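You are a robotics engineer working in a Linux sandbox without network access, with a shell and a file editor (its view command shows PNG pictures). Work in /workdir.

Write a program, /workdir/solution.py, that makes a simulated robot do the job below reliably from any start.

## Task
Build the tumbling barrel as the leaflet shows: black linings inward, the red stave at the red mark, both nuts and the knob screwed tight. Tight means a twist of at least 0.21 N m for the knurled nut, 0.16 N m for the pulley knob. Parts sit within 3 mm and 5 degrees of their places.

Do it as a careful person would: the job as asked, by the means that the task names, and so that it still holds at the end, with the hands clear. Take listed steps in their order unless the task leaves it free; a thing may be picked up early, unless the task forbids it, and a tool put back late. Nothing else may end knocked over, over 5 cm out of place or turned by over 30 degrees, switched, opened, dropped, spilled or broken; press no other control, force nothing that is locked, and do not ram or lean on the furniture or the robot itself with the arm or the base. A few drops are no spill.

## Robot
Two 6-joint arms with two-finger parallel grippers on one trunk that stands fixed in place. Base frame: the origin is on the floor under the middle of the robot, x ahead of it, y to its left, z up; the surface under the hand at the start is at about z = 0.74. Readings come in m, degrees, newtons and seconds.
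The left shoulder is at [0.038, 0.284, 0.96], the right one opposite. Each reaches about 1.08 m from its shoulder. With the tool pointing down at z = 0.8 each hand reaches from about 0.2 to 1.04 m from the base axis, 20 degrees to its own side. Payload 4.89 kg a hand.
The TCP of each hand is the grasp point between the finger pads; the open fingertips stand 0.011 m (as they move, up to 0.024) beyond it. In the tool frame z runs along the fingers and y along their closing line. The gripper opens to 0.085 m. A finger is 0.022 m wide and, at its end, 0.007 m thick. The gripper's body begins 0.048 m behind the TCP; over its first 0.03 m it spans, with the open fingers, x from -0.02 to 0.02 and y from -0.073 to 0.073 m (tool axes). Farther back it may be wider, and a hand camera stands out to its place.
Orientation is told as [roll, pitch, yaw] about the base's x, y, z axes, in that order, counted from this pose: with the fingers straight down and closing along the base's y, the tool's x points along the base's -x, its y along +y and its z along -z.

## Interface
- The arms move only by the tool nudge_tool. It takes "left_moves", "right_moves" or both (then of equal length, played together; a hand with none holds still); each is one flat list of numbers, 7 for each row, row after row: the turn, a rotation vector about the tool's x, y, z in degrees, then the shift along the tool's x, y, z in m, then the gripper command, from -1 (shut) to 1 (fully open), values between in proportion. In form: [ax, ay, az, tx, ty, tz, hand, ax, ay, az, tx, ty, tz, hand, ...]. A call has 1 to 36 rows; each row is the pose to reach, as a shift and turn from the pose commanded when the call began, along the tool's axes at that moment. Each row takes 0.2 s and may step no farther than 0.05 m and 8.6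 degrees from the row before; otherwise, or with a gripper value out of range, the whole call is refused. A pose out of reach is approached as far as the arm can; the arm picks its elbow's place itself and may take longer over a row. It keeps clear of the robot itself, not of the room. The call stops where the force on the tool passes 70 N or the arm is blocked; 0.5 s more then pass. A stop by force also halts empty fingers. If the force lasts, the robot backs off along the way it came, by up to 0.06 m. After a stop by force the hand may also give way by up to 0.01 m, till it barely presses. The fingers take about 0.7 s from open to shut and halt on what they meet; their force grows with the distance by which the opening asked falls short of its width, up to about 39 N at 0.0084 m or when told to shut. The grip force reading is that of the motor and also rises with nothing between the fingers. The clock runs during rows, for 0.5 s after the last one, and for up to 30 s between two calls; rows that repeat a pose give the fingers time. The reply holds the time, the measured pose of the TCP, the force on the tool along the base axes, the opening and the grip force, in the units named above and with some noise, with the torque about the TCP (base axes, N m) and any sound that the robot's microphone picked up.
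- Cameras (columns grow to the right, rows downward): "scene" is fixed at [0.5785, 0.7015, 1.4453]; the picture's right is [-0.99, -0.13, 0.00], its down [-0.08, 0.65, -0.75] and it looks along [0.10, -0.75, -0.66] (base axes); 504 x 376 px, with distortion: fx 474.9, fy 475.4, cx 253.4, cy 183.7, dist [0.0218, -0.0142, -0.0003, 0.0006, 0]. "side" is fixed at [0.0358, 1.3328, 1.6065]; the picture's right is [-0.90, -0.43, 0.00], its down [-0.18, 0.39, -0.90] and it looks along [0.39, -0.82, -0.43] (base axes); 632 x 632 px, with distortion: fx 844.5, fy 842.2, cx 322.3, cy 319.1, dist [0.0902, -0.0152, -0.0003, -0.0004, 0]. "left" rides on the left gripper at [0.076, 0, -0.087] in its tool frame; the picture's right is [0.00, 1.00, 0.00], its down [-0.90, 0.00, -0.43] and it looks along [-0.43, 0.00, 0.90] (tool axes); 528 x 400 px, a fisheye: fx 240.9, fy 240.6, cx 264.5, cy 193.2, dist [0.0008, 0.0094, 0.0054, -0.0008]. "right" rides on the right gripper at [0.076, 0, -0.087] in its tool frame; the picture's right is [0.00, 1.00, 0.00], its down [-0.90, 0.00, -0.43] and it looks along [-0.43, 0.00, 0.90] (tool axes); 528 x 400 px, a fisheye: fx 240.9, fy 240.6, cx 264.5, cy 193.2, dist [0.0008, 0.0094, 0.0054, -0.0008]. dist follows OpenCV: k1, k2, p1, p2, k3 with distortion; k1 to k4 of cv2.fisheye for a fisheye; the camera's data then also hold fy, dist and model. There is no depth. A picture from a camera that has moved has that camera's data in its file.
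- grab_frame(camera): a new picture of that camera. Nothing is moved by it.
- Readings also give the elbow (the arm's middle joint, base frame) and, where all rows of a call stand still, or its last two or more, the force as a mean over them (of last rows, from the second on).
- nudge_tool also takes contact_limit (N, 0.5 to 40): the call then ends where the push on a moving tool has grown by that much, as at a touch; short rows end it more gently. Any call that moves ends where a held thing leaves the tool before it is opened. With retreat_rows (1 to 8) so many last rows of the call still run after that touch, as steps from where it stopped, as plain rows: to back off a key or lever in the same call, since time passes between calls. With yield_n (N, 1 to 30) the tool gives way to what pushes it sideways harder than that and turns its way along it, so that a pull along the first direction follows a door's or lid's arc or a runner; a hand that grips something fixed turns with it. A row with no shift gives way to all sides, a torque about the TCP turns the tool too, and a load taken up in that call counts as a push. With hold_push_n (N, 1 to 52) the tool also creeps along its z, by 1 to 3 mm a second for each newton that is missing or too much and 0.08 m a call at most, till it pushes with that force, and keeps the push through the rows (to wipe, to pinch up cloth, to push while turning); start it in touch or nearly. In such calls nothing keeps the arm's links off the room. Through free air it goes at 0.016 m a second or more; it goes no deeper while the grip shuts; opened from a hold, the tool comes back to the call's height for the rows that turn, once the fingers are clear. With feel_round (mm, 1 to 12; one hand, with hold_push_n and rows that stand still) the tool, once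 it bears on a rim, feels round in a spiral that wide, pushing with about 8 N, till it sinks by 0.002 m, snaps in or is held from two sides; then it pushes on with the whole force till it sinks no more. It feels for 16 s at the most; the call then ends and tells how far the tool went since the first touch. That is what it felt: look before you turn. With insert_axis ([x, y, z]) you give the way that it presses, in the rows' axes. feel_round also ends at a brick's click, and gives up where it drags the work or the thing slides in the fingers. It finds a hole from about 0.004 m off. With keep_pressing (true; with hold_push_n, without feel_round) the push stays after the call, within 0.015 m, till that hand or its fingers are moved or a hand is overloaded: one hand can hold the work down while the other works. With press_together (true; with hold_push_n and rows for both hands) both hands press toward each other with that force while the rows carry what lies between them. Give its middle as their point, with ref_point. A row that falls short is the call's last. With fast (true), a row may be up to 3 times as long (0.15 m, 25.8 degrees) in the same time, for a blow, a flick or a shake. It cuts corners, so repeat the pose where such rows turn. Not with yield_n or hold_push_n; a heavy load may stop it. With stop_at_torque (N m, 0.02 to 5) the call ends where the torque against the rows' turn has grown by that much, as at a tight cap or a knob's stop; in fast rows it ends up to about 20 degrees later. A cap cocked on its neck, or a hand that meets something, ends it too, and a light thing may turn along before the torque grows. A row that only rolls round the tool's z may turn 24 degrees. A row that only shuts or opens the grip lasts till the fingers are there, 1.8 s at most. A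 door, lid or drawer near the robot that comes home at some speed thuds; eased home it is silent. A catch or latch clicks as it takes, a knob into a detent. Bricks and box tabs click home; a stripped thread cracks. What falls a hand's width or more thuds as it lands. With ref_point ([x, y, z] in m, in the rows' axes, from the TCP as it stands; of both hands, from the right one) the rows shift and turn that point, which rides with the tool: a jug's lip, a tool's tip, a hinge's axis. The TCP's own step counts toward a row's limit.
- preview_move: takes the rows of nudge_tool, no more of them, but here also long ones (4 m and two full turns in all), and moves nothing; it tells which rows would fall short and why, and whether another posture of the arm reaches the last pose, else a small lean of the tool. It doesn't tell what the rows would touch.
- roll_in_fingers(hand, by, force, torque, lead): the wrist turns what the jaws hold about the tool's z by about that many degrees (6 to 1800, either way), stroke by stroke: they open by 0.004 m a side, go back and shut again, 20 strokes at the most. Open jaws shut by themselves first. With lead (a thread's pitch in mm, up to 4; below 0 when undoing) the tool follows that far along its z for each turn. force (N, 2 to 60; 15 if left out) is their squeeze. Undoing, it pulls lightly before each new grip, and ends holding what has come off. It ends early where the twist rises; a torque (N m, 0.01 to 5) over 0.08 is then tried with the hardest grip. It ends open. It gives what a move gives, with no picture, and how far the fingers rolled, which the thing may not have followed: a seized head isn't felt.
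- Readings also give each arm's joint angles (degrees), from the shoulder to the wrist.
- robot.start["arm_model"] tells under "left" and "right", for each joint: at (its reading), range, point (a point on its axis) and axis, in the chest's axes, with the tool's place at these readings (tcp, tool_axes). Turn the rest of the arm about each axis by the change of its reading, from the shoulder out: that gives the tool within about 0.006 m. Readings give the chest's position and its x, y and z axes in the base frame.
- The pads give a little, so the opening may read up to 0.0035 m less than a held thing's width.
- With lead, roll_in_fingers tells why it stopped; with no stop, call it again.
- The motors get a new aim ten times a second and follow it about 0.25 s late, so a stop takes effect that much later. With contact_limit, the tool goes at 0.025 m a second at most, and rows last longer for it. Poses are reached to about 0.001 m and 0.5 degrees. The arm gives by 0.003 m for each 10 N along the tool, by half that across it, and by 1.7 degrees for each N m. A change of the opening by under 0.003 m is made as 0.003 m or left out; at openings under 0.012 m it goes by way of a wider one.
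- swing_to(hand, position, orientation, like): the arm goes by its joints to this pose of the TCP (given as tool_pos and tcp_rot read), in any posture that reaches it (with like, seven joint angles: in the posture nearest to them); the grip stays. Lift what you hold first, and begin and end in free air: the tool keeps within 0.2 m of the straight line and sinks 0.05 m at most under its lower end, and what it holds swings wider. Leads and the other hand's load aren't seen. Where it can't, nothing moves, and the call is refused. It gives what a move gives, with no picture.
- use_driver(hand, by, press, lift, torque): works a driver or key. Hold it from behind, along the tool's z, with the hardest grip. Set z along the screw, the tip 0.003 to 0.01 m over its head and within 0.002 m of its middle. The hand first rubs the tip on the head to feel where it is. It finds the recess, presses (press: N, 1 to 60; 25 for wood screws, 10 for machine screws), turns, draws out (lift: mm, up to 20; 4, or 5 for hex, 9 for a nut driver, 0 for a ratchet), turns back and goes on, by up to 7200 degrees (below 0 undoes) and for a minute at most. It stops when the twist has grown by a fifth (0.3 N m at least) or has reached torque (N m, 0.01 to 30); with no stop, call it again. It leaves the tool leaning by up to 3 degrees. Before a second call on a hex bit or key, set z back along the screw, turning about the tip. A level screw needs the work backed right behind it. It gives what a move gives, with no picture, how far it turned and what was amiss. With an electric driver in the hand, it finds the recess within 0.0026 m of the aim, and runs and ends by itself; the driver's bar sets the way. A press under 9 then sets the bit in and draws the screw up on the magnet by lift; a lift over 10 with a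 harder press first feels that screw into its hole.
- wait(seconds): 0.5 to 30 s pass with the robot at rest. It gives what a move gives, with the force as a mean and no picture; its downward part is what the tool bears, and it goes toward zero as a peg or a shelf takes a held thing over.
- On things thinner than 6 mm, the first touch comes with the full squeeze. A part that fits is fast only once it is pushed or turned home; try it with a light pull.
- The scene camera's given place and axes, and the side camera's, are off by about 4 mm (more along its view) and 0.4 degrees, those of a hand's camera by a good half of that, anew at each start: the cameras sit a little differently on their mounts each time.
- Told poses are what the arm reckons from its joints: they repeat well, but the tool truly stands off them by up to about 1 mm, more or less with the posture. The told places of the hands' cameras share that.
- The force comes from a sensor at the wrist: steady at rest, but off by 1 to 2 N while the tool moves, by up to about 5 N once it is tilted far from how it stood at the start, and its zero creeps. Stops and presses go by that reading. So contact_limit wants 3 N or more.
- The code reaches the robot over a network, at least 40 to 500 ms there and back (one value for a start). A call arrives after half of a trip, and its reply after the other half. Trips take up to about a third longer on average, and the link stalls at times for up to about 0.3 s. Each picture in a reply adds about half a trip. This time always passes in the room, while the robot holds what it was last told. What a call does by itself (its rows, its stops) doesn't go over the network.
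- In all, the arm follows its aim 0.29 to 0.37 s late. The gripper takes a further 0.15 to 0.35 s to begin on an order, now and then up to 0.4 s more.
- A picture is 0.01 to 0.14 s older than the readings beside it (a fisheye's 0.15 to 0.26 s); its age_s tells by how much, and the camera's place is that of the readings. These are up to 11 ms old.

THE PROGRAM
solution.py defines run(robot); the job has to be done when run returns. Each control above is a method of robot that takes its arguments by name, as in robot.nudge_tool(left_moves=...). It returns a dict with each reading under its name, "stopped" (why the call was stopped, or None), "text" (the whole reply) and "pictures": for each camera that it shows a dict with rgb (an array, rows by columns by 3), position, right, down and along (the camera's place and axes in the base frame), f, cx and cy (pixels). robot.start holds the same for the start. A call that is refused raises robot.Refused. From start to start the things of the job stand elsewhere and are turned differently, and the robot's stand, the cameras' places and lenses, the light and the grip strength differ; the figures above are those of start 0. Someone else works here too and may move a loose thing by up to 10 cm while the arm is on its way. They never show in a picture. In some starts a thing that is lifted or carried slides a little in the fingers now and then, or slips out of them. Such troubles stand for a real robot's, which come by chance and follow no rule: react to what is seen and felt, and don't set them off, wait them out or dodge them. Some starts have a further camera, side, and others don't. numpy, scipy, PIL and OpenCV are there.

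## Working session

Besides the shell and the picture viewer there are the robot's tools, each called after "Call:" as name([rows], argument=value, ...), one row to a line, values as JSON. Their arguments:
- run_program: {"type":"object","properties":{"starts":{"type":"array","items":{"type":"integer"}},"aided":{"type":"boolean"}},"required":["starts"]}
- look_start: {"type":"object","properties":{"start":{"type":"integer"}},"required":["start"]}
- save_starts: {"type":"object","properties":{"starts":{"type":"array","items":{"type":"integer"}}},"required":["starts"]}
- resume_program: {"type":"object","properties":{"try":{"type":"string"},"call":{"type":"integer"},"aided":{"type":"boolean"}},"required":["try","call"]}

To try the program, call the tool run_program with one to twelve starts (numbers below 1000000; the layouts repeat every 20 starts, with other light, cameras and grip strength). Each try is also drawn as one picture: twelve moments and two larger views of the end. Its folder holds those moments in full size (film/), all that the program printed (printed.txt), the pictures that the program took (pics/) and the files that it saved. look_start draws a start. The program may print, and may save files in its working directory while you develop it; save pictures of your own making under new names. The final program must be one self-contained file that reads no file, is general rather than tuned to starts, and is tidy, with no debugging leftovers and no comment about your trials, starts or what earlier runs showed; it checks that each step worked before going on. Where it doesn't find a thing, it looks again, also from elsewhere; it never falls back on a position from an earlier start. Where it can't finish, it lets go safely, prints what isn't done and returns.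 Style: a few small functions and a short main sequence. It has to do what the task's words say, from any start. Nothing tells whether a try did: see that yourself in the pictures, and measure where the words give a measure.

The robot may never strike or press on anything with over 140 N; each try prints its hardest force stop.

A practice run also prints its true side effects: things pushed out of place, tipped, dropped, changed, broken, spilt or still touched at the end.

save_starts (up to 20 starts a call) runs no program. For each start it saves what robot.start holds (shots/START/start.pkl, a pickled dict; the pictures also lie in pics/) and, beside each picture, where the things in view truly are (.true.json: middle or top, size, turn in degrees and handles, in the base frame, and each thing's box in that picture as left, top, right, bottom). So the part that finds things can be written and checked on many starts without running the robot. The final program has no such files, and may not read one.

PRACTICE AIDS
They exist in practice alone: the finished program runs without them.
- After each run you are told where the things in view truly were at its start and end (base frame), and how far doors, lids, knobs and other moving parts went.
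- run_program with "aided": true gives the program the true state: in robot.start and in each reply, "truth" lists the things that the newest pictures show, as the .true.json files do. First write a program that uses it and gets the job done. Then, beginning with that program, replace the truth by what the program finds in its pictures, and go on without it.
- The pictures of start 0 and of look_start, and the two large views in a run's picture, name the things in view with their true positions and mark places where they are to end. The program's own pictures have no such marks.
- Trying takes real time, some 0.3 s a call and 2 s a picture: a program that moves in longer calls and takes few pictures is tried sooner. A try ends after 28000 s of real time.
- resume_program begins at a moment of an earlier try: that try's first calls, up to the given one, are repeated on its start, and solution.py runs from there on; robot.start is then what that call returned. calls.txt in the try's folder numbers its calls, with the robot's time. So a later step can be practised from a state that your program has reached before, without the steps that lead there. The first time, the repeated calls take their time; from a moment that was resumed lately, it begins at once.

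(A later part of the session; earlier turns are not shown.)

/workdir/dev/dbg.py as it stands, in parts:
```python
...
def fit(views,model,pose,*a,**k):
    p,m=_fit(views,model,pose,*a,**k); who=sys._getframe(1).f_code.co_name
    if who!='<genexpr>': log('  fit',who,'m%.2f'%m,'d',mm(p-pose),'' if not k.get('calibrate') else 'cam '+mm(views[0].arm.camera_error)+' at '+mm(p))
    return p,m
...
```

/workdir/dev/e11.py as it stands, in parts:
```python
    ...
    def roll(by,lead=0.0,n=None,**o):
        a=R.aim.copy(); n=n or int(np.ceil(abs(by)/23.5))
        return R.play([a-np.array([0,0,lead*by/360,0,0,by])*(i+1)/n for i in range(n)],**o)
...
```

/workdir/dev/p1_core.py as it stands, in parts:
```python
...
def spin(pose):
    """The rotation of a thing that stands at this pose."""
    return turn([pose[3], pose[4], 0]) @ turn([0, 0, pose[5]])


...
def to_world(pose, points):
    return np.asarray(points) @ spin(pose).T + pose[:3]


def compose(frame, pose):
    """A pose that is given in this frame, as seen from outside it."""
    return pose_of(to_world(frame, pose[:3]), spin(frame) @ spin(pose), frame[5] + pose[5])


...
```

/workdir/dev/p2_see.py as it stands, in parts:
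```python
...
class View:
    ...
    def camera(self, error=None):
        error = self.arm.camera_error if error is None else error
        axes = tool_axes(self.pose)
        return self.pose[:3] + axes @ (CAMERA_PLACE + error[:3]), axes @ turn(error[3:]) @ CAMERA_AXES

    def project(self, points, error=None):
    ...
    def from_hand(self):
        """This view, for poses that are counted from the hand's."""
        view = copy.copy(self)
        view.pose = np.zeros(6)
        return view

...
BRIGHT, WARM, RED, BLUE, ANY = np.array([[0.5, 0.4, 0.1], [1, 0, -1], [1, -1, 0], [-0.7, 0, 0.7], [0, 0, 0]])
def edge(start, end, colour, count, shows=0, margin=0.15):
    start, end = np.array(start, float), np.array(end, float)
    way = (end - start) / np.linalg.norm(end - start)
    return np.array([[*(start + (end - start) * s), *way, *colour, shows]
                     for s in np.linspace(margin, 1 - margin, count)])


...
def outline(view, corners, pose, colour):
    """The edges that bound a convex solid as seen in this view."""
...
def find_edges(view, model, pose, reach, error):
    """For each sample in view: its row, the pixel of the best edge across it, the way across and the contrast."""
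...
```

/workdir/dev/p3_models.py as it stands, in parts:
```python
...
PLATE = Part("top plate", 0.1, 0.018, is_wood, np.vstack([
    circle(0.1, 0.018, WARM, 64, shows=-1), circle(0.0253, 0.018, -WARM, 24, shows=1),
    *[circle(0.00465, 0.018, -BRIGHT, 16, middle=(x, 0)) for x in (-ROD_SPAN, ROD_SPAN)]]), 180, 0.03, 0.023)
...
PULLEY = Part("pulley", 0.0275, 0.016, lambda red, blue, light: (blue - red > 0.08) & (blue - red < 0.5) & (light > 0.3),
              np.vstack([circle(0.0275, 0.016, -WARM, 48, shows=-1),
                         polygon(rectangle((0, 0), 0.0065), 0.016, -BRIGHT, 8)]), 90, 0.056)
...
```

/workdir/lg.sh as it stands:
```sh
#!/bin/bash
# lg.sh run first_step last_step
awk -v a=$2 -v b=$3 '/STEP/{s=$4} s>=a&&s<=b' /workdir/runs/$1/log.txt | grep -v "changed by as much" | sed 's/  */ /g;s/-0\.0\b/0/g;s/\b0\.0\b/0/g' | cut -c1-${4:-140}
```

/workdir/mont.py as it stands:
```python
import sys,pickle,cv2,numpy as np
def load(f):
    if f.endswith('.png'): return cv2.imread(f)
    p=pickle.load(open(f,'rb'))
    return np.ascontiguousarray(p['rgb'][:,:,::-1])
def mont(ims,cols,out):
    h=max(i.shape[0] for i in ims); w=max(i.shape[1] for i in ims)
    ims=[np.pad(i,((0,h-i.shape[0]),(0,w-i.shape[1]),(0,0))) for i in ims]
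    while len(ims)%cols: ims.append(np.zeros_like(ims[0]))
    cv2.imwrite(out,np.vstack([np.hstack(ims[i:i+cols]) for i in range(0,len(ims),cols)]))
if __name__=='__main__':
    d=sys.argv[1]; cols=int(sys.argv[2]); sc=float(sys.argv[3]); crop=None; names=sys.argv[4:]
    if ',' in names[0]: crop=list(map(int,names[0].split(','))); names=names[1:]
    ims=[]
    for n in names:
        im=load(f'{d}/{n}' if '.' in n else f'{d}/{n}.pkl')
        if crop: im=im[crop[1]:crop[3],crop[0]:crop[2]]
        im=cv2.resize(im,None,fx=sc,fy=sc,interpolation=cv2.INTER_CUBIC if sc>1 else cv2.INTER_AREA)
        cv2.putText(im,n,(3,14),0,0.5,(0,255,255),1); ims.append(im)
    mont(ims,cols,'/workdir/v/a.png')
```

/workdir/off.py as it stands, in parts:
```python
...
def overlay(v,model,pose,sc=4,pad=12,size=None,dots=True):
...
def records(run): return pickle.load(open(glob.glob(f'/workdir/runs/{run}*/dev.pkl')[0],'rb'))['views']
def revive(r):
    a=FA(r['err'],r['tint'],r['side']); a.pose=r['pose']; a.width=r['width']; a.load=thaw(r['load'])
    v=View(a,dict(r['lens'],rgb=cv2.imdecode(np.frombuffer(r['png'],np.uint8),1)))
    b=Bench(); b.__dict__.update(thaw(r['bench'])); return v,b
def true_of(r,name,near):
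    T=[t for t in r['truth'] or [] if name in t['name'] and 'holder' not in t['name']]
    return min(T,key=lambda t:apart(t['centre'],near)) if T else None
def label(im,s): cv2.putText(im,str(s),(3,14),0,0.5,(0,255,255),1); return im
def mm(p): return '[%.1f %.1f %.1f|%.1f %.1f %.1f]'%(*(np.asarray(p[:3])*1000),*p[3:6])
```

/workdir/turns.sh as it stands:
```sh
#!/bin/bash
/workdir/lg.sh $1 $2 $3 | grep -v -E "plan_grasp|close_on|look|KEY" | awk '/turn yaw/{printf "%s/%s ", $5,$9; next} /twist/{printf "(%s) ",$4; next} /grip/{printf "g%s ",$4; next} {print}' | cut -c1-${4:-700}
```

```bash
cd /workdir && for s in 1 4 5; do echo == $s; ./turns.sh 019_start$s 19 23 900 | grep -v -E "TEXT|fit |feel " | head -24; done
```

```text
== 1
469 847 STEP 19 tightening a nut
g0.0275 148/0.03 118/0.05 88/0.05 58/0.04 28/0.04 -2/0.05 -32/0.04 -62/0.05 -92/0.04 -122/0.05 g0.0275 148/0.06 119/0.21 (0.083) 89/0.13 (0.072) 59/0.23 (0.152) 518 916 STEP 20 tightening a nut
g0.0275 172/0.04 142/0.05 112/0.05 82/0.04 52/0.04 22/0.05 -8/0.05 -38/0.05 -68/0.05 -98/0.05 -128/0.08 g0.0275 147/0.10 (0.013) 117/0.12 (0.033) 87/0.15 (0.003) 57/0.21 (0.065) 27/0.32 (0.078) -3/0.51 (0.148) 581 997 STEP 21 tightening a nut
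837 1324 recover -> None
1129 1692 recover -> None
g0.0279 174/0.21 (0.003) 144/0.20 (0.087) 114/0.19 (0.058) 84/0.19 (0.095) 54/0.20 (0.030) 24/0.21 (0.005) -6/0.21 (0.010) -36/0.21 (0.088) -66/0.21 (0.080) -96/0.22 (0.113) -126/0.22 (0.048) g0.0279 149/0.32 (0.165) 126/0.52 (0.220) 111/0.18 (0.048) 81/0.18 (0.083) 51/0.20 (0.020) 21/0.20 (0.033) -9/0.20 (-0.005) -39/0.20 (0.070) -69/0.20 (0.053) -99/0.21 (0.090) -129/0.21 (0.005) g0.0279 149/0.37 (0.170) 126/0.40 (0.203) 109/0.19 (0.060) 78/0.18 (0.062) 49/0.20 (0.003) 18/0.19 (0.052) -12/0.04 -41/0.15 (0.102) -71/0.18 (0.050) -101/0.22 (0.018) g0.0275 149/0.38 (0.208) 132/0.06 102/0.01 72/0.11 (0.045) 42/0.11 (-0.035) 12/0.09 (-0.040) -18/0.09 (-0.042) -48/0.11 (0.003) -78/0.12 (-0.018) -108/0.06 g0.0275 149/0.45 (0.208) 132/0.12 (-0.000) 102/0.10 (-0.042) 72/0.12 (0.007) 42/0.12 (-0.050) 12/0.13 (-0.087) -18/0.12 (-0.052) -48/0.12 (-0.013) -78/0.12 (-0.033) -108/0.13 (0.020) 1415 205
1415 2054 recover -> None
g0.0275 174/0.37 (0.155) 152/0.35 (0.193) 136/0.22 (0.105) 106/0.22 (0.065) 76/0.23 (0.135) 51/0.33 (0.120) 23/0.37 (0.113) -6/0.39 (0.168) -27/0.15 (0.030) -57/0.15 (0.023) -87/0.14 (0.023) -117/0.13 (0.020) g0.0272 149/0.38 (0.183) 131/0.16 (0.028) 101/0.13 (0.020) 71/0.17 (0.045) 41/0.16 (-0.020) 11/0.16 (-0.005) -19/0.17 (0.030) -49/0.18 (0.035) -79/0.17 (0.048) -109/0.18 (0.035) g0.0272 149/0.33 (0.165) 128/0.12 (-0.010) 98/0.12 (-0.025) 68/0.12 (0.008) 38/0.13 (-0.052) 8/0.13 (-0.095) -22/0.11 (-0.028) -52/0.13 (-0.007) -82/0.12 (-0.023) -112/0.14 (0.018) g0.0272 149/0.31 (0.155) 127/0.11 (0.003) 96/0.03 67/0.12 (0.003) 36/0.11 (-0.062) 7/0.06 (-0.062) -24/0.12 (-0.018) -54/0.11 (-0.033) -84/0.13 (-0.025) -113/0.13 (0.013) g0.0269 149/0.25 (0.142) 124/0.08 (-0.075) 94/0.07 (-0.068) 64/0.08 (-0.043) 34/0.08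 (-0.080) 4/0.07 (-0.122) -26/0.06 (-0.068) -56/0.07 (-0.078) -86/0.07 (-0.05
== 4
498 1095 STEP 19 tightening a nut
g0.0276 152/0.04 122/0.05 92/0.05 62/0.04 32/0.04 2/0.04 -28/0.04 -58/0.05 -88/0.04 -117/0.05 g0.0276 152/0.06 122/0.07 92/0.07 63/0.41 (0.268) 558 1214 STEP 20 tightening a nut
g0.0281 167/0.05 137/0.04 107/0.11 (0.050) 77/0.12 (0.060) 47/0.13 (0.055) 17/0.15 (0.060) -13/0.16 (0.068) -43/0.19 (0.075) -73/0.23 (0.103) -103/0.20 (0.073) -132/0.27 (0.062) g0.0276 143/0.31 (0.122) 138/0.32 (0.110) 131/0.32 (0.105) 101/0.41 (0.147) 96/0.41 (0.163) 652 1358 STEP 21 tightening a nut
g0.0276 178/0.30 (0.182) 156/0.44 (0.250) 146/0.32 (0.143) 118/0.33 (0.158) 92/0.40 (0.177) 69/0.29 (0.170) 45/0.09 (-0.092) 15/0.13 (-0.082) -15/0.13 (0.055) -45/0.13 (-0.042) -75/0.13 (-0.068) -105/0.11 (-0.042) g0.0276 153/0.41 (0.223) 138/0.17 (-0.012) 108/0.14 (0.007) 78/0.17 (-0.023) 48/0.17 (-0.013) 18/0.18 (-0.065) -13/0.17 (-0.017) -42/0.17 (-0.030) -73/0.18 (-0.033) -102/0.17 (0.008) g0.0276 153/0.42 (0.203) 134/0.06 104/0.06 74/0.06 44/0.07 14/0.06 -16/0.07 -46/0.07 -76/0.06 -106/0.07 g0.0276 153/0.41 (0.213) 136/0.14 (-0.045) 106/0.14 (-0.040) 76/0.15 (-0.040) 46/0.15 (-0.080) 16/0.14 (-0.025) -14/0.14 (-0.043) -44/0.13 (-0.075) -74/0.14 (-0.062) -104/0.13 (-0.070) g0.0276 153/0.42 (0.188) 132/0.24 (0.007) 102/0.14 (-0.015) 72/0.11 (-0.003) 42/0.22 (-0.042) 12/0.21 (-0.090) -18/0.23 (0.040) -48/0.21 (0.043) -78/0.33 (0.250) -89/0.00 928 1801 STOP stopped in row 2 (right hand)
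942 1828 search measure_barrel m0.61 d [-8.2 -21.4 0|0 0 -2.9] at [713.1 -22.6 740.0|0 0 253.4]
953 1854 recover -> None
g0.0276 177/0.36 (0.210) 161/0.07 130/0.10 (-0.095) 100/0.08 (-0.090) 70/0.11 (-0.068) 41/0.08 (-0.133) 11/0.12 (-0.100) -19/0.09 (-0.055) -50/0.10 (-0.060) -79/0.09 (-0.092) -110/0.14 (-0.030) g0.0276 152/0.41 (0.213) 136/0.13 (-0.042) 106/0.17 (-0.038) 76/0.16 (-0.062) 46/0.16 (-0.005) 16/0.17 (-0.050) -14/0.17 (0.005) -44/0.15 (-0.015) -74/0.16 (-0.035) -104/0.14 (-0.055) g0.0276 152/0.41 (0.178) 130/0.15 (-0.048) 100/0.16 (-0.055) 70/0.18 (0.013) 40/0.18 (-0.068) 10/0.20 (-0.012) -20/0.17 (-0.028) -50/0.15 (-0.067) -80/0.16 (-0.100) -110/0.13 (-0.080) g0.0276 152/0.40 (0.178) 130/0.16 (-0.030) 100/0.17 (-0.045) 70/0.16 (0.005) 40/0.16 (-0.050) 10/0.16 (-0.085) -20/0.21 (0.025) -50/0.17 (-0.025) -80/0.14 (-0.038) -110/0.21 (0.022) g0.0276 152/0.42 (0.225) 138/0.21 (0.065) 108/0.08 (-0.007) 78/0.22 (0.048) 48/0.22 (0.010) 18/0.11 (-0.013) -12/0.19 (0.040) -42/0.20 (0.057) -72/0.20 (0.0
1279 2375 recover -> None
g0.0276 177/0.34 (0.182) 156/0.40 (0.235) 143/0.29 (0.083) 113/0.29 (0.120) 83/0.29 (0.133) 54/0.28 (0.110) 24/0.26 (0.122) -6/0.30 (0.190) -25/0.46 (0.287) -31/0.37 (0.173) -54/0.38 (0.180) -75/0.15 (-0.065) -105/0.15 (-0.050) g0.0276 152/0.42 (0.230) 138/0.20 (0.020) 109/0.19 (0.030) 78/0.18 (0.002) 48/0.20 (-0.030) 18/0.21 (0.002) -12/0.21 (0.065) -42/0.19 (-0.002) -72/0.21 (0.100) -102/0.19 (0.015) g0.0276 152/0.42 (0.223) 137/0.18 (0.015) 107/0.18 (0.005) 77/0.18 (0.022) 47/0.18 (-0.005) 17/0.18 (-0.050) -13/0.18 (0.015) -43/0.18 (-0.038) -73/0.17 (-0.043) -103/0.18 (-0.018) g0.0276 152/0.42 (0.220) 136/0.17 (-0.055) 107/0.18 (0.010) 77/0.17 (-0.030) 46/0.17 (-0.060) 16/0.17 (-0.068) -13/0.18 (-0.002) -44/0.17 (-0.005) -73/0.17 (-0.003) -103/0.17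 (-0.035) g0.0276 152/0.40 (0.205) 134/0.13 (-0.075) 104/0.12 (-0.053) 74/0.12 (-0.043) 44/0.13 (-0.090) 14/0.13 (-0.120) -16/0.11 (-0.018)
1630 2938 recover -> None
g0.0276 177/0.33 (0.185) 156/0.43 (0.258) 147/0.34 (0.167) 124/0.48 (0.300) 119/0.36 (0.130) 89/0.36 (0.170) 66/0.42 (0.223) 52/0.25 (0.105) 21/0.25 (0.030) -9/0.24 (0.065) -38/0.23 (0.053) -68/0.25 (0.063) -99/0.24 (0.048) -128/0.24 (0.058) g0.0276 152/0.40 (0.193) 132/0.05 101/0.06 72/0.04 42/0.05 12/0.05 -18/0.11 (-0.080) -48/0.06 -78/0.05 -108/0.04 g0.0276 152/0.40 (0.198) 133/0.06 103/0.05 73/0.05 42/0.06 13/0.07 -17/0.04 -48/0.05 -78/0.05 -107/0.06 g0.0276 152/0.40 (0.185) 131/0.20 (-0.010) 101/0.15 (-0.045) 71/0.14 (-0.013) 41/0.18 (-0.030) 11/0.19 (-0.058) -19/0.16 (-0.013) -49/0.17 (-0.000) -79/0.17 (-0.020) -110/0.19 (-0.035) g0.0276 152/0.41 (0.188) 131/0.21 (0.025) 101/0.17 (0.000) 71/0.05 41/0.19 (-0.088) 11/-0.08 -19/0.21 (0.043) -49/0.20 (-0.022) -79/0.18 (-0.042) -109/0.20 (0.002) 
== 5
423 800 STEP 19 tightening a nut
g0.0279 157/0.04 128/0.04 98/0.03 68/0.04 37/0.03 7/0.04 -22/0.04 -53/0.03 -83/0.04 -113/0.05 g0.0279 157/0.05 127/0.07 98/0.35 (0.232) 461 857 STEP 20 tightening a nut
g0.0279 170/0.06 140/0.03 110/0.02 80/0.03 50/0.03 20/0.03 -10/0.04 -40/0.04 -70/0.05 -100/0.06 -130/0.08 (0.043) g0.0276 145/0.09 (0.028) 115/0.10 (0.028) 85/0.14 (0.045) 55/0.21 (0.068) 26/0.35 (0.125) 21/0.35 (0.100) 16/0.41 (0.118) 11/0.38 (0.105) 6/0.37 (0.110) 1/0.30 (0.085) -30/0.44 (0.140) 551 973 STEP 21 tightening a nut
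845 1358 recover -> None
g0.0276 183/0.27 (0.098) 153/0.25 (0.130) 124/0.10 (0.015) 94/0.10 (0.040) 64/0.09 (-0.013) 34/0.09 (-0.068) 4/0.10 (-0.058) -26/0.08 (-0.005) -56/0.09 (-0.035) -86/0.09 (-0.025) -116/0.09 (-0.080) g0.0276 158/0.19 (0.125) 129/0.23 (0.125) 100/0.25 (0.122) 70/0.27 (0.055) 40/0.27 (0.033) 10/0.26 (-0.002) -20/0.27 (0.152) -44/0.38 (0.147) -70/0.46 (0.200) -87/0.18 (0.065) -117/0.19 (0.000) g0.0279 158/0.28 (0.158) 134/0.37 (0.175) 114/0.45 (0.163) 90/0.17 (0.030) 60/0.17 (-0.045) 30/0.15 (-0.015) 0/0.16 (0.038) -30/0.17 (0.077) -60/0.17 (0.010) -90/0.19 (0.038) -120/0.17 (0.042) g0.0279 158/0.32 (0.133) 130/0.36 (0.143) 104/0.47 (0.210) 88/0.12 (0.077) 59/0.17 (-0.013) 28/0.19 (0.055) -1/0.21 (-0.010) -31/0.20 (0.092) -62/0.18 (0.070) -91/0.21 (0.065) -121/0.21 (0.015) g0.0279 158/0.38 (0.128) 129/0.42 (0.163) 107/0.53 (0.212) 92/0.30 (0.120) 61/0.30 (-0.002) 32/0.31 (0.092) 1/0.31 (0.105
1149 1753 recover -> None
g0.0276 183/0.35 (0.170) 163/0.54 (0.230) 152/0.36 (0.193) 135/0.36 (0.230) 125/0.42 (0.202) 109/0.10 (-0.050) 79/0.09 (-0.055) 49/0.10 (-0.053) 20/0.09 (-0.155) -10/0.09 (-0.092) -41/0.10 (-0.033) -71/0.09 (-0.088) -101/0.10 (-0.030) g0.0276 158/0.48 (0.210) 144/0.24 (0.170) 124/0.41 (0.188) 106/0.25 (0.100) 76/0.22 (0.105) 46/0.20 (-0.062) 16/0.22 (-0.050) -14/0.21 (0.020) -44/0.17 (0.045) -74/0.13 (0.000) -104/0.15 (-0.010) g0.0276 158/0.56 (0.245) 150/0.39 (0.178) 131/0.42 (0.227) 120/0.38 (0.208) 106/0.10 (-0.048) 75/0.09 (-0.055) 45/0.09 (-0.117) 15/0.09 (-0.128) -15/0.09 (-0.058) -45/0.09 (-0.033) -75/0.09 (-0.083) -105/0.09 (-0.035) g0.0276 158/0.37 (0.227) 147/0.36 (0.175) 128/0.37 (0.207) 113/0.35 (0.233) 103/0.18 (0.098) 73/0.19 (0.100) 43/0.17 (-0.070) 13/0.20 (-0.050) -17/0.12 (-0.025) -47/0.17 (0.050) -77/0.20 (0.095) -107/0.16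 (0.003) g0.0272 158/0.42 (0.183) 139/0.27 (0.0
1490 2191 recover -> None
g0.0272 183/0.45 (0.287) 178/0.47 (0.268) 173/0.39 (0.250) 166/0.27 (0.202) 151/0.53 (0.268) 146/0.44 (0.242) 137/0.32 (0.190) 120/0.49 (0.250) 112/0.42 (0.208) 98/0.16 (0.037) 67/0.15 (-0.042) 37/0.16 (-0.120) 8/0.16 (-0.115) -22/0.16 (0.018) -52/0.15 (-0.023) -82/0.16 (0.020) -112/0.16 (-0.048) g0.0276 158/0.16 (0.040) 128/0.16 (0.002) 98/0.16 (-0.015) 68/0.17 (-0.045) 38/0.16 (-0.075) 8/0.16 (-0.053) -22/0.15 (-0.018) -52/0.15 (-0.033) -83/0.15 (-0.087) -112/0.15 (-0.037) g0.0276 158/0.16 (0.013) 128/0.16 (-0.020) 98/0.15 (-0.020) 67/0.15 (-0.020) 37/0.15 (-0.158) 8/0.11 (-0.098) -23/0.08 (-0.025) -53/0.09 (-0.073) -82/0.14 (-0.080) -112/0.09 (-0.108) g0.0276 157/0.10 (-0.040) 127/0.11 (-0.013) 98/0.09 (-0.065) 67/0.05 38/0.12 (-0.135) 8/0.11 (-0.065) -23/0.11 (-0.058) -53/0.10 (-0.057) -82/0.08 (-0.078) -112/0.09 (-0.075) g0.0272 158/0.10 (-0.018) 128/0.09 (-0.080) 98/0.09 (-0.055) 6
```

```bash
cd /workdir && sed -n '505,520p' runs/019_start1/calls.txt | cut -c1-260; ./lg.sh 019_start1 19 19 200 | grep -v KEY | sed -n '1,30p'; grep -n "KEY" runs/019_start1/log.txt | cut -c1-200 | head -20
```

```text
505 900.3 s wait
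506 901.4 s wait
507 902.6 s nudge_tool
508 903.8 s wait
509 905.0 s wait
510 906.2 s wait
511 907.4 s wait
512 908.6 s nudge_tool
513 909.8 s wait
514 910.9 s wait
515 912.1 s wait
516 913.3 s wait
517 914.7 s nudge_tool
518 916.0 s nudge_tool
519 920.2 s nudge_tool
520 921.4 s wait
469 847 STEP 19 tightening a nut
475 859 look 58 tighten_nut [639.8 -26.0 995.2|0 0.3 178.1] 
475 859 fit barrel_has_moved m0.73 d [0 0 0|0 0 -0.4] 
484 870 twist 0.019
485 872 feel tighten_nut [0.6 0.2 -0.2|0 0.3 -0.1] F [ 0. -0.5 0.7] w 0.0415
486 875 grip 0.0275 F [0.1 0.7 0.7]
487 876 turn yaw 148 z 915.1 T 0.03 F [0.1 0.1 0.5] 0.0275
488 877 turn yaw 118 z 915.0 T 0.05 F [0. 0. 0.8] 0.0275
489 878 turn yaw 88 z 914.8 T 0.05 F [ 0.4 -0.5 0.5] 0.0275
490 880 turn yaw 58 z 914.7 T 0.04 F [-0.1 0.1 0.6] 0.0275
491 881 turn yaw 28 z 914.6 T 0.04 F [ 0.6 -1. 0.3] 0.0275
492 882 turn yaw -2 z 914.6 T 0.05 F [3.4 0. 0.7] 0.0275
493 883 turn yaw -32 z 914.5 T 0.04 F [ 0.5 -0.4 0.5] 0.0275
494 884 turn yaw -62 z 914.4 T 0.05 F [-0.2 -0.3 0.4] 0.0275
495 886 turn yaw -92 z 914.3 T 0.04 F [-0.4 -0.5 0.4] 0.0275
496 887 turn yaw -122 z 914.2 T 0.05 F [-0.1 -0.2 0.5] 0.0275
500 894 grip 0.0275 F [ 0.4 -0.1 0.5]
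501 896 turn yaw 148 z 914.1 T 0.06 F [ 0.1 -0.6 0.4] 0.0275
502 897 turn yaw 119 z 913.9 T 0.21 F [-0.5 -0.9 0.9] 0.0275
506 901 twist 0.083
507 903 turn yaw 89 z 913.9 T 0.13 F [ 0. -0.2 0.2] 0.0275
511 907 twist 0.072
512 909 turn yaw 59 z 913.8 T 0.23 F [ 0.5 -0.5 -0.2] 0.0279
516 913 twist 0.152
2:1 2    KEY left joints allow a turn about the tool's z of [180.0, -160.0]
3:2 3    KEY right_mean force [0.04, -0.04, 0.02]
4:2 3    KEY left_mean force [0.02, -0.3, 0.19]
5:3 3    KEY taken 
8:8 13    KEY right joints allow a turn about the tool's z of [180.0, -170.0]
53:72 133    KEY stopped in row 14 (left hand) the force on the tool changed by as much as was asked; the commanded pose now lies on the row's line, as far along as the tool got
93:146 277    KEY stopped in row 7 (left hand) the force on the tool changed by as much as was asked; the commanded pose now lies on the row's line, as far along as the tool got
159:273 510    KEY stopped in row 27 (right hand) the force on the tool changed by as much as was asked; the commanded pose now lies on the row's line, as far along as the tool got
171:291 539    KEY stopped in row 18 (right hand) the force on the tool changed by as much as was asked; the commanded pose now lies on the row's line, as far along as the tool got
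178:300 551    KEY stopped in row 4 (right hand) the force on the tool changed by as much as was asked; the commanded pose now lies on the row's line, as far along as the tool got
199:354 629    KEY stopped in row 7 (right hand) the force on the tool changed by as much as was asked; the commanded pose now lies on the row's line, as far along as the tool got
206:357 637    KEY the right tool went since the first touch [0.0014, 0.0001, -0.0248]
207:357 637    KEY stopped in row 3 (right hand) it sank and bears again, or is held from two sides; the commanded pose is now the measured one
209:358 638    KEY stopped in row 2 (right hand) the force on the tool changed by as much as was asked; the commanded pose now lies on the row's line, as far along as the tool got
221:384 680    KEY stopped in row 10 (right hand) the force on the tool changed by as much as was asked; the commanded pose now lies on the row's line, as far along as the tool got
```

```bash
cd /workdir && grep -h SOUND runs/019_*/log.txt | cut -c1-120 | sort | uniq -c | head; cat > f16.py <<'E'
from off import *
import collections
res=collections.defaultdict(list)
def inhand(v):
    kind,held=v.arm.load; h=v.from_hand()
    if isinstance(kind,Post):
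        model=np.vstack([outline(h,kind.corners,held,ANY)])
    else: model=kind.edges
    free=range(6) if kind is PLATE else (0,2,5) if kind is PULLEY else (0,2)
    best=None
    for d in [(0,0),(.0035,0),(-.0035,0),(0,.0035),(0,-.0035)]:
        p,m=fit([h],model,held+[d[0],0,d[1],0,0,0],free,reaches=(3,1.5))
        if best is None or m>best[1]+(0.08 if best[2]==(0,0) else 0): best=(p,m,d)
    return best
for run in ['018_start2']+['019_start%d'%i for i in (0,1,4,5,7,9)]:
    for r in records(run):
        if r['who']!='line_up': continue
        v,b=revive(r); kind,held=v.arm.load
        p,m,d=inhand(v)
        hh=kind.length if isinstance(kind,Post) else {'top plate':.072,'knob':.02}.get(kind.name,kind.height)
        c=to_world(compose(v.pose,held),[0,0,hh/2]); t=true_of(r,{'pulley':'belt'}.get(kind.name,kind.name),c)
        off=((t['centre']-c)@spin(v.pose))*1000 if t else np.full(3,np.nan)
        if np.abs(off).max()>10: off[:]=np.nan
        res[kind.name].append('%s/%d m%.2f d%s true%s'%(run[-1],r['n'],m,mm(p-held),off.round(1)))
for k,v in res.items():
    print(k)
    for s in v[::1 if k!='stave' else 3]: print('  ',s)
E
python3 f16.py | sed 's/  */ /g;s/-0\.0\b/0/g;s/\b0\.0\b/0/g'
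```

```text
      1 447 828    SOUND heard: thud
lifter bar
 2/14 m1.00 d[0.1 0 0.2|0 0 0] true[-0.5 -0.5 0.1]
 2/16 m0.88 d[0.8 0 0.6|0 0 0] true[ 0.6 -0.6 1. ]
 0/22 m0.96 d[1.1 0 -0.5|0 0 0] true[ 1.3 0.2 -0.1]
 0/24 m1.00 d[0.5 0 1.0|0 0 0] true[1.3 0.7 0.5]
 1/18 m1.00 d[-1.2 0 1.6|0 0 0] true[-0.6 0.6 -0.1]
 1/20 m0.96 d[0.2 0 -0.4|0 0 0] true[ 0.6 -0. -0.7]
 4/22 m1.00 d[-0.8 0 0.8|0 0 0] true[-0.2 0.4 -0. ]
 4/24 m0.92 d[0.5 0 0.6|0 0 0] true[0.4 0.4 0.7]
 5/14 m0.83 d[0.9 0 0.2|0 0 0] true[ 0.4 -1.1 -0.6]
 5/16 m0.92 d[0.6 0 1.0|0 0 0] true[ 0. -0.6 0. ]
 7/22 m1.00 d[0.4 0 0.8|0 0 0] true[ 0.7 0.7 -0.3]
 7/24 m1.00 d[0 0 -0.4|0 0 0] true[ 0.3 0.8 -1.6]
 9/18 m1.00 d[-0.4 0 1.7|0 0 0] true[0.5 0. 0.2]
 9/20 m1.00 d[0.6 0 0.5|0 0 0] true[0.3 0.3 0.4]
stave
 2/18 m0.80 d[-1.3 0 2.3|0 0 0] true[ 0.3 -0.7 1.1]
 2/24 m0.81 d[-0.2 0 2.0|0 0 0] true[ 1.1 -0.4 0.7]
 2/30 m0.77 d[-2.3 0 3.6|0 0 0] true[-0.9 0.4 0.5]
 0/28 m0.85 d[-0.2 0 0.4|0 0 0] true[ 0.8 -0.4 -0.6]
 0/34 m0.88 d[-1.3 0 0.9|0 0 0] true[-1.2 0.1 0.7]
 0/40 m0.93 d[-0.5 0 1.6|0 0 0] true[0.8 0. 0.3]
 1/26 m0.75 d[-3.0 0 3.9|0 0 0] true[0.5 0.4 0.3]
 1/32 m0.54 d[-0.8 0 0.7|0 0 0] true[-0.5 0.1 -0.4]
 4/26 m0.93 d[-0.3 0 0.5|0 0 0] true[-0.5 -0.4 -0.2]
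 4/32 m0.93 d[0.1 0 0.3|0 0 0] true[ 0.8 0.2 -0.5]
 4/38 m0.62 d[-3.6 0 2.8|0 0 0] true[ 0.5 0.3 -0.4]
 5/20 m0.88 d[0.3 0 -0.3|0 0 0] true[-0.7 -0.3 -1.5]
 5/26 m0.88 d[-0.4 0 1.6|0 0 0] true[ 0. -0.2 0.2]
 5/32 m0.88 d[0.7 0 0.3|0 0 0] true[ 0.4 -0.9 -0.3]
 7/30 m0.96 d[-1.7 0 7.3|0 0 0] true[ 0.6 -0.3 0.6]
 7/36 m0.85 d[-0.5 0 0.6|0 0 0] true[0.5 0.9 0.4]
 9/22 m0.96 d[0.5 0 0.3|0 0 0] true[ 0.6 -0.2 0.5]
 9/28 m0.77 d[-0.2 0 1.3|0 0 0] true[-0. 0.2 1.4]
 9/34 m0.69 d[-0.9 0 1.1|0 0 0] true[-0.1 0.2 0.4]
top plate
 2/51 m0.87 d[0.2 0.2 1.2|0 -0.4 0.3] true[1.1 0.2 0.2]
 0/45 m0.87 d[0.6 0.2 0.9|0.1 -0.5 0.4] true[0.5 0.2 0.1]
 1/41 m0.85 d[0.4 -0.2 1.2|0.4 -0.7 0.4] true[-0.5 -0.2 -0.3]
 4/45 m0.94 d[0.4 -1.3 0.4|0.5 0.6 0.3] true[ 1.4 -0.8 0.3]
 5/37 m0.83 d[0.1 0.4 1.1|-0.3 -1.1 -0.1] true[ 0.5 -0.1 -0.1]
 7/45 m0.85 d[0.5 0 0.6|0.2 -0.4 0] true[ 0.1 0.4 -0.4]
 9/41 m0.92 d[0.3 2.9 0.4|-1.3 0.3 -0.6] true[ 0.3 0.4 -0.4]
spacer
 2/53 m0.86 d[5.2 0 -7.3|0 0 0] true[-0.3 -0.1 0.1]
 2/58 m1.00 d[0.8 0 -2.3|0 0 0] true[0. 0.2 0.8]
 0/47 m0.81 d[4.6 0 -6.9|0 0 0] true[-1.1 -0.7 0.7]
 0/57 m0.78 d[2.3 0 -3.3|0 0 0] true[-1. 0.1 0.9]
 1/43 m0.95 d[5.3 0 -7.8|0 0 0] true[ 0.3 -0.5 0.2]
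 1/53 m0.96 d[6.5 0 -9.3|0 0 0] true[-0.2 -0.3 1.1]
 4/47 m0.57 d[4.8 0 -5.8|0 0 0] true[-0.1 -0.4 3.2]
 4/49 m0.75 d[-1.4 0 1.7|0 0 0] true[-0.1 -0.8 0.9]
 5/39 m0.76 d[6.4 0 -8.8|0 0 0] true[-0.1 -0.5 0.5]
 5/41 m0.89 d[1.6 0 -1.8|0 0 0] true[-0.2 -0.7 1. ]
 7/47 m0.90 d[0.3 0 1.7|0 0 0] true[-0.5 -0.2 0.8]
 7/52 m0.76 d[2.6 0 -4.0|0 0 0] true[-0.5 -0.2 0.4]
 9/43 m0.38 d[8.7 0 -12.3|0 0 0] true[-0. -0.4 0.6]
 9/45 m0.35 d[-2.9 0 3.0|0 0 0] true[-2.9 -0.3 0.6]
nut
 2/60 m0.83 d[0.2 0 0.4|0 0 0] true[nan nan nan]
 2/62 m0.82 d[0 0 0.5|0 0 0] true[-0.5 0.4 -0.3]
 0/59 m0.80 d[-2.2 0 2.5|0 0 0] true[nan nan nan]
 1/55 m0.70 d[0.4 0 0.5|0 0 0] true[-0. 0.5 -0.1]
 1/57 m0.83 d[1.0 0 -1.0|0 0 0] true[nan nan nan]
 4/54 m0.41 d[-0.1 0 1.9|0 0 0] true[nan nan nan]
 4/59 m0.55 d[-1.1 0 0.8|0 0 0] true[-0.8 0.9 -0.3]
 5/46 m0.69 d[0.6 0 -0.3|0 0 0] true[nan nan nan]
 5/48 m0.79 d[0.2 0 -0.2|0 0 0] true[-0.5 -0.1 -0.5]
 7/58 m0.74 d[0.8 0 -0.5|0 0 0] true[-1.2 -0.1 0.3]
 7/64 m0.73 d[0.3 0 0.5|0 0 0] true[nan nan nan]
 9/50 m0.41 d[-3.1 0 5.3|0 0 0] true[nan nan nan]
 9/55 m0.45 d[-2.1 0 1.9|0 0 0] true[0. 0.4 0.4]
pulley
 2/69 m0.56 d[3.5 0 -1.7|0 0 10.5] true[ 0. -0.5 0.7]
 2/74 m0.51 d[5.6 0 -4.2|0 0 2.2] true[0.2 0.7 0.2]
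knob
 2/76 m0.48 d[7.9 0 -13.2|0 0 0] true[nan nan nan]
```

```bash
cd /workdir && cat mont.py; cat > f17.py <<'E'
from off import *
ims=[]
for run,ns in [('018_start2',(53,60,69,76)),('019_start4',(47,49,54,59)),('019_start9',(43,45,50,55))]:
    R=records(run)
    for n in ns:
        v,b=revive(R[n]); kind,held=v.arm.load; h=v.from_hand()
        ims.append(label(overlay(h,kind.edges,held,pad=22,size=330),'%s/%d'%(run[-1],n)))
mont(ims,4,'v/a.png') if False else None
H=max(i.shape[0] for i in ims); W=max(i.shape[1] for i in ims)
ims=[cv2.copyMakeBorder(i,0,H-i.shape[0],0,W-i.shape[1],0) for i in ims]
cv2.imwrite('v/a.png',np.vstack([np.hstack(ims[i:i+4]) for i in range(0,12,4)]))
E
python3 f17.py
```

```text
import sys,pickle,cv2,numpy as np
def load(f):
    if f.endswith('.png'): return cv2.imread(f)
    p=pickle.load(open(f,'rb'))
    return np.ascontiguousarray(p['rgb'][:,:,::-1])
def mont(ims,cols,out):
    h=max(i.shape[0] for i in ims); w=max(i.shape[1] for i in ims)
    ims=[np.pad(i,((0,h-i.shape[0]),(0,w-i.shape[1]),(0,0))) for i in ims]
    while len(ims)%cols: ims.append(np.zeros_like(ims[0]))
    cv2.imwrite(out,np.vstack([np.hstack(ims[i:i+cols]) for i in range(0,len(ims),cols)]))
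if __name__=='__main__':
    d=sys.argv[1]; cols=int(sys.argv[2]); sc=float(sys.argv[3]); crop=None; names=sys.argv[4:]
    if ',' in names[0]: crop=list(map(int,names[0].split(','))); names=names[1:]
    ims=[]
    for n in names:
        im=load(f'{d}/{n}' if '.' in n else f'{d}/{n}.pkl')
        if crop: im=im[crop[1]:crop[3],crop[0]:crop[2]]
        im=cv2.resize(im,None,fx=sc,fy=sc,interpolation=cv2.INTER_CUBIC if sc>1 else cv2.INTER_AREA)
        cv2.putText(im,n,(3,14),0,0.5,(0,255,255),1); ims.append(im)
    mont(ims,cols,'/workdir/v/a.png')
```

View /workdir/v/a.png

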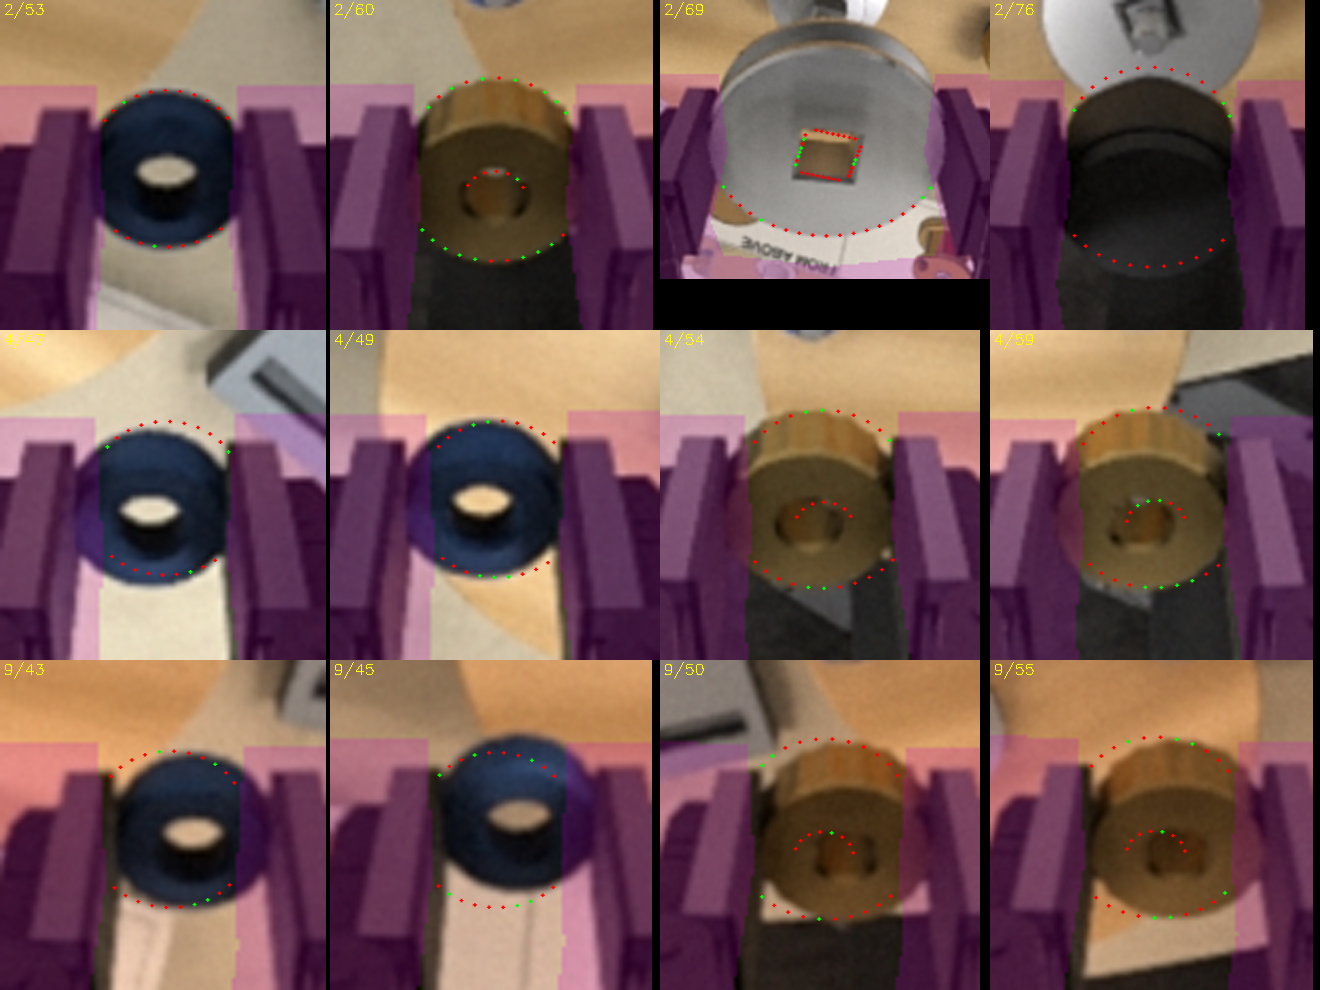

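```bash
cd /workdir && for s in 0 1 4 5 7 9; do echo == $s; ./lg.sh 019_start$s 0 2 170 | grep -E "cam|slide_foot|STEP"; done
```

```text
== 0
0 0 STEP 0 finding the parts
19 28 STEP 1 bringing the foot within reach
28 48 fit measure_barrel m0.96 d [-0.6 0.1 0|0 0 0.1] cam [1.8 0.9 -3.8|0.1 -0.1 0] at [779.0 -46.5 740.0|0 0 270.8]
51 93 look 13 slide_foot [700.1 -15.0 816.2|-0.1 -0.1 68.5] 
52 96 feel slide_foot [-0.2 0.1 0.5|-0.1 -0.1 0.3] F [0.1 0.6 0.8] w 0.0356
56 103 slide_foot -> None
65 120 fit measure_barrel m0.86 d [1.5 -1.3 0|0 0 0.2] cam [0.8 1.2 -4.0|0.2 0.1 0] at [715.5 -12.8 740.0|0 0 270.9]
65 120 STEP 2 finding the staves
77 144 fit measure_barrel m0.94 d [-0.1 0 0|0 0 0.2] cam [-3.3 -2.2 6.9|0 -0.2 -0.1] at [715.3 -12.7 740.0|0 0 271.1]
== 1
0 0 STEP 0 finding the parts
19 27 STEP 1 bringing the foot within reach
28 46 fit measure_barrel m0.92 d [1.3 0.3 0|0 0 0.2] cam [2.1 0.1 -2.0|0.1 -0.4 -0.2] at [773.9 -11.1 740.0|0 0 13.5]
31 52 look 9 slide_foot [724.0 57.5 816.9|-0.2 0 36.2] 
32 54 feel slide_foot [-0.3 -0.1 0.1|-0.2 0 0.1] F [0.1 0. 1.1] w 0.0371
36 61 slide_foot -> None
45 76 fit measure_barrel m0.83 d [3.3 1.9 0|0 0 0.7] cam [1.9 -0.2 -2.0|0 -0.4 -0.1] at [722.2 -4.3 740.0|0 0 14.2]
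45 76 STEP 2 finding the staves
55 98 fit measure_barrel m0.92 d [1.5 -0.8 0|0 0 0] cam [4.4 -1.3 -5.6|0 -0.2 -0.1] at [723.7 -5.0 740.0|0 0 14.3]
== 4
0 0 STEP 0 finding the parts
19 33 STEP 1 bringing the foot within reach
28 55 fit measure_barrel m0.96 d [-0.2 3.5 0|0 0 0.4] cam [2.1 0.8 -2.6|-0.3 -0.3 -0.2] at [844.5 -2.2 740.0|0 0 256.4]
57 116 look 13 slide_foot [776.0 47.7 816.3|0.2 -0.1 53.8] 
58 119 feel slide_foot [0 -0.7 0.1|0.1 -0.1 0.2] F [ 0.2 -0.2 0.8] w 0.0356
62 128 slide_foot -> None
71 147 fit measure_barrel m0.85 d [2.6 1.1 0|0 0 0.3] cam [2.2 -1.6 -3.2|-0.9 -0.2 0.4] at [722.1 -1.1 740.0|0 0 256.4]
71 147 STEP 2 finding the staves
81 171 fit measure_barrel m0.95 d [0.2 -0.8 0|0 0 0.9] cam [-0.8 -2.7 0.9|-0.2 -0.3 -0.1] at [722.3 -1.8 740.0|0 0 257.3]
== 5
0 0 STEP 0 finding the parts
19 28 STEP 1 bringing the foot within reach
28 48 fit measure_barrel m0.94 d [0.1 2.8 0|0 0 0.5] cam [-0.7 0.8 -5.6|-0.2 -0.1 -0.3] at [607.1 2.9 740.0|0 0 266.7]
28 48 STEP 2 finding the staves
38 70 fit measure_barrel m0.94 d [1.6 -0.4 0|0 0 0] cam [3.4 -0.3 -2.0|0 -0.1 0] at [608.6 2.5 740.0|0 0 266.7]
== 7
0 0 STEP 0 finding the parts
19 29 STEP 1 bringing the foot within reach
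28 50 fit measure_barrel m0.94 d [4.1 4.0 0|0 0 0.2] cam [-0.6 1.4 -0.8|-0.2 -0.4 -0.1] at [859.5 -0.9 740.0|0 0 260.3]
55 102 look 13 slide_foot [787.6 44.1 817.0|-0.1 0.3 57.8] 
56 105 feel slide_foot [0.2 0 0.2|-0.1 0.3 0.1] F [-0.5 0.4 0.4] w 0.0371
60 114 slide_foot -> None
71 132 fit measure_barrel m0.83 d [1.4 1.1 0|0 0 0.8] cam [-1.6 1.0 -1.4|-0.3 -0.3 -0.1] at [720.9 0.2 740.0|0 0 261.0]
71 132 STEP 2 finding the staves
83 157 fit measure_barrel m0.93 d [0.3 -0.5 0|0 0 0] cam [-3.1 -0.6 0.3|0.1 -0.5 -0.2] at [721.2 -0.2 740.0|0 0 261.0]
== 9
0 0 STEP 0 finding the parts
21 28 STEP 1 bringing the foot within reach
32 48 fit measure_barrel m0.93 d [0.7 1.3 0|0 0 0.1] cam [1.3 -0.4 -0.5|-0.3 -0.4 0.1] at [715.5 -53.5 740.0|0 0 281.3]
35 53 look 9 slide_foot [631.7 -36.9 816.6|-0.1 -0.1 78.8] 
36 55 feel slide_foot [-0.4 -0.2 0.2|-0.1 -0.2 0] F [ 0.4 -0.2 0.3] w 0.0372
40 61 slide_foot -> None
51 79 fit measure_barrel m0.83 d [0.9 -2.5 0|0 0 0.4] cam [0.7 3.7 -0.6|0.7 -0.2 -0.7] at [696.3 -41.1 740.0|0 0 281.7]
51 79 STEP 2 finding the staves
61 99 fit measure_barrel m0.97 d [-0.1 -0.4 0|0 0 -0.8] cam [-0.4 -2.8 -2.0|-0.2 -0.1 0.1] at [696.2 -41.5 740.0|0 0 280.8]
```

```bash
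cd /workdir && cat >> off.py <<'E'
_records=records
def records(run):
    """with the right camera's first calibration throughout (the later one was spoilt in run 019)"""
    R=_records(run)
    if run.startswith('019') or run.startswith('018'):
        good=next((r['err'] for r in R if r['side']=='right' and r['err'].any()),None)
        for r in R:
            if r['side']=='right' and r['err'].any(): r['err']=good
    return R
def truth_off(r,v):
    kind,held=v.arm.load
    hh=kind.length if isinstance(kind,Post) else {'top plate':.072,'knob':.02}.get(kind.name,kind.height)
    c=to_world(compose(v.pose,held),[0,0,hh/2]); t=true_of(r,{'pulley':'belt'}.get(kind.name,kind.name),c)
    off=((t['centre']-c)@spin(v.pose))*1000 if t else np.full(3,np.nan)
    if np.abs(off).max()>10: off[:]=np.nan
    return off
RUNS=['018_start2']+['019_start%d'%i for i in (0,1,4,5,7,9)]
E
cat > f16.py <<'E'
from off import *
import collections
def ends(h,corners,pose):
    place, axes = h.camera()
    rays = (to_world(pose, corners) - place) @ axes
    ring = cv2.convexHull((rays[:, :2] / rays[:, 2:]).astype(np.float32), clockwise=True, returnPoints=False).ravel()
    E=[edge(corners[a], corners[b], ANY, 6, margin=0.25) for a,b in zip(ring,np.roll(ring,-1)) if abs((corners[a]-corners[b])@spin(pose)[1])>0.005]
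    return np.vstack(E)
ims=[];errs=[]
for run in RUNS:
    for r in records(run):
        if r['who']!='line_up': continue
        v,b=revive(r); kind,held=v.arm.load
        if not isinstance(kind,Post): continue
        h=v.from_hand(); model=ends(h,kind.corners,held)
        out=[]
        for g in np.split(model,len(model)//6):
            rows,px,ac,ct=find_edges(h,g,held,7,h.arm.camera_error)
            d=np.sum((px-h.project(to_world(held,g[rows,:3])))*ac,1)
            out.append('z%.0f n%d %.1f±%.1f c%.2f'%(g[0,2]*1000,len(d),np.median(d),np.std(d),np.median(ct)) if len(d) else '-')
        p,m=fit([h],model,held,(0,2),reaches=(7,3,1.5)); off=truth_off(r,v)
        e=(p-held)[[0,2]]*1000-off[[0,2]]; errs.append(e)
        if np.abs(e).max()>1.5 or np.abs(off).max()>2:
            print(run[-1],r['n'],kind.name,'m%.2f'%m,((p-held)[[0,2]]*1000).round(1),off.round(1),out)
            ims.append(label(overlay(h,model,held,pad=22,size=400),'%s/%d'%(run[-1],r['n'])))
print(len(errs),np.nanmedian(errs,0),np.nanstd(errs,0))
mont(ims[:16],8,'v/a.png')
E
python3 f16.py | sed 's/  */ /g;s/-0\.0\b/0/g;s/\b0\.0\b/0/g'
```

```text
2 30 stave m1.00 [-2.3 3.5] [-0.9 0.4 0.5] ['z119 n4 1.7±0 c0.14', 'z2 n6 1.5±1.0 c0.08']
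1 18 lifter bar m1.00 [-1.6 2.1] [-0.6 0.6 -0.1] ['z107 n6 0.3±0 c0.28', 'z1 n6 0.9±0.1 c0.16']
1 20 lifter bar m0.92 [-9.4 10.3] [ 0.6 -0. -0.7] ['z107 n6 -0.1±0.1 c0.41', 'z1 n6 6.3±0.4 c0.24']
5 22 stave m0.83 [-0.3 1.2] [-0.6 0.3 -0.5] ['z120 n4 0.9±0.3 c0.36', 'z2 n6 0.6±4.7 c0.04']
5 30 stave m0.55 [-1.8 2.9] [-0.5 0.6 -0.3] ['z119 n4 1.6±0.1 c0.18', 'z2 n6 0.3±5.9 c0.04']
7 30 stave m0.67 [-1.1 2.1] [ 0.6 -0.3 0.6] ['z120 n5 7.1±2.9 c0.05', 'z2 n6 0.7±4.5 c0.05']
7 36 stave m0.73 [-2. 2.] [0.5 0.9 0.4] ['z119 n4 0.2±0.1 c0.34', 'z2 n6 1.0±0.7 c0.04']
7 40 stave m0.91 [-0.9 -2.7] [ 0.2 -0.6 -3.8] ['z119 n4 -0.8±3.8 c0.23', 'z2 n6 1.5±2.9 c0.05']
70 [-0.2443 0.5435] [1.2908 1.4363]
```

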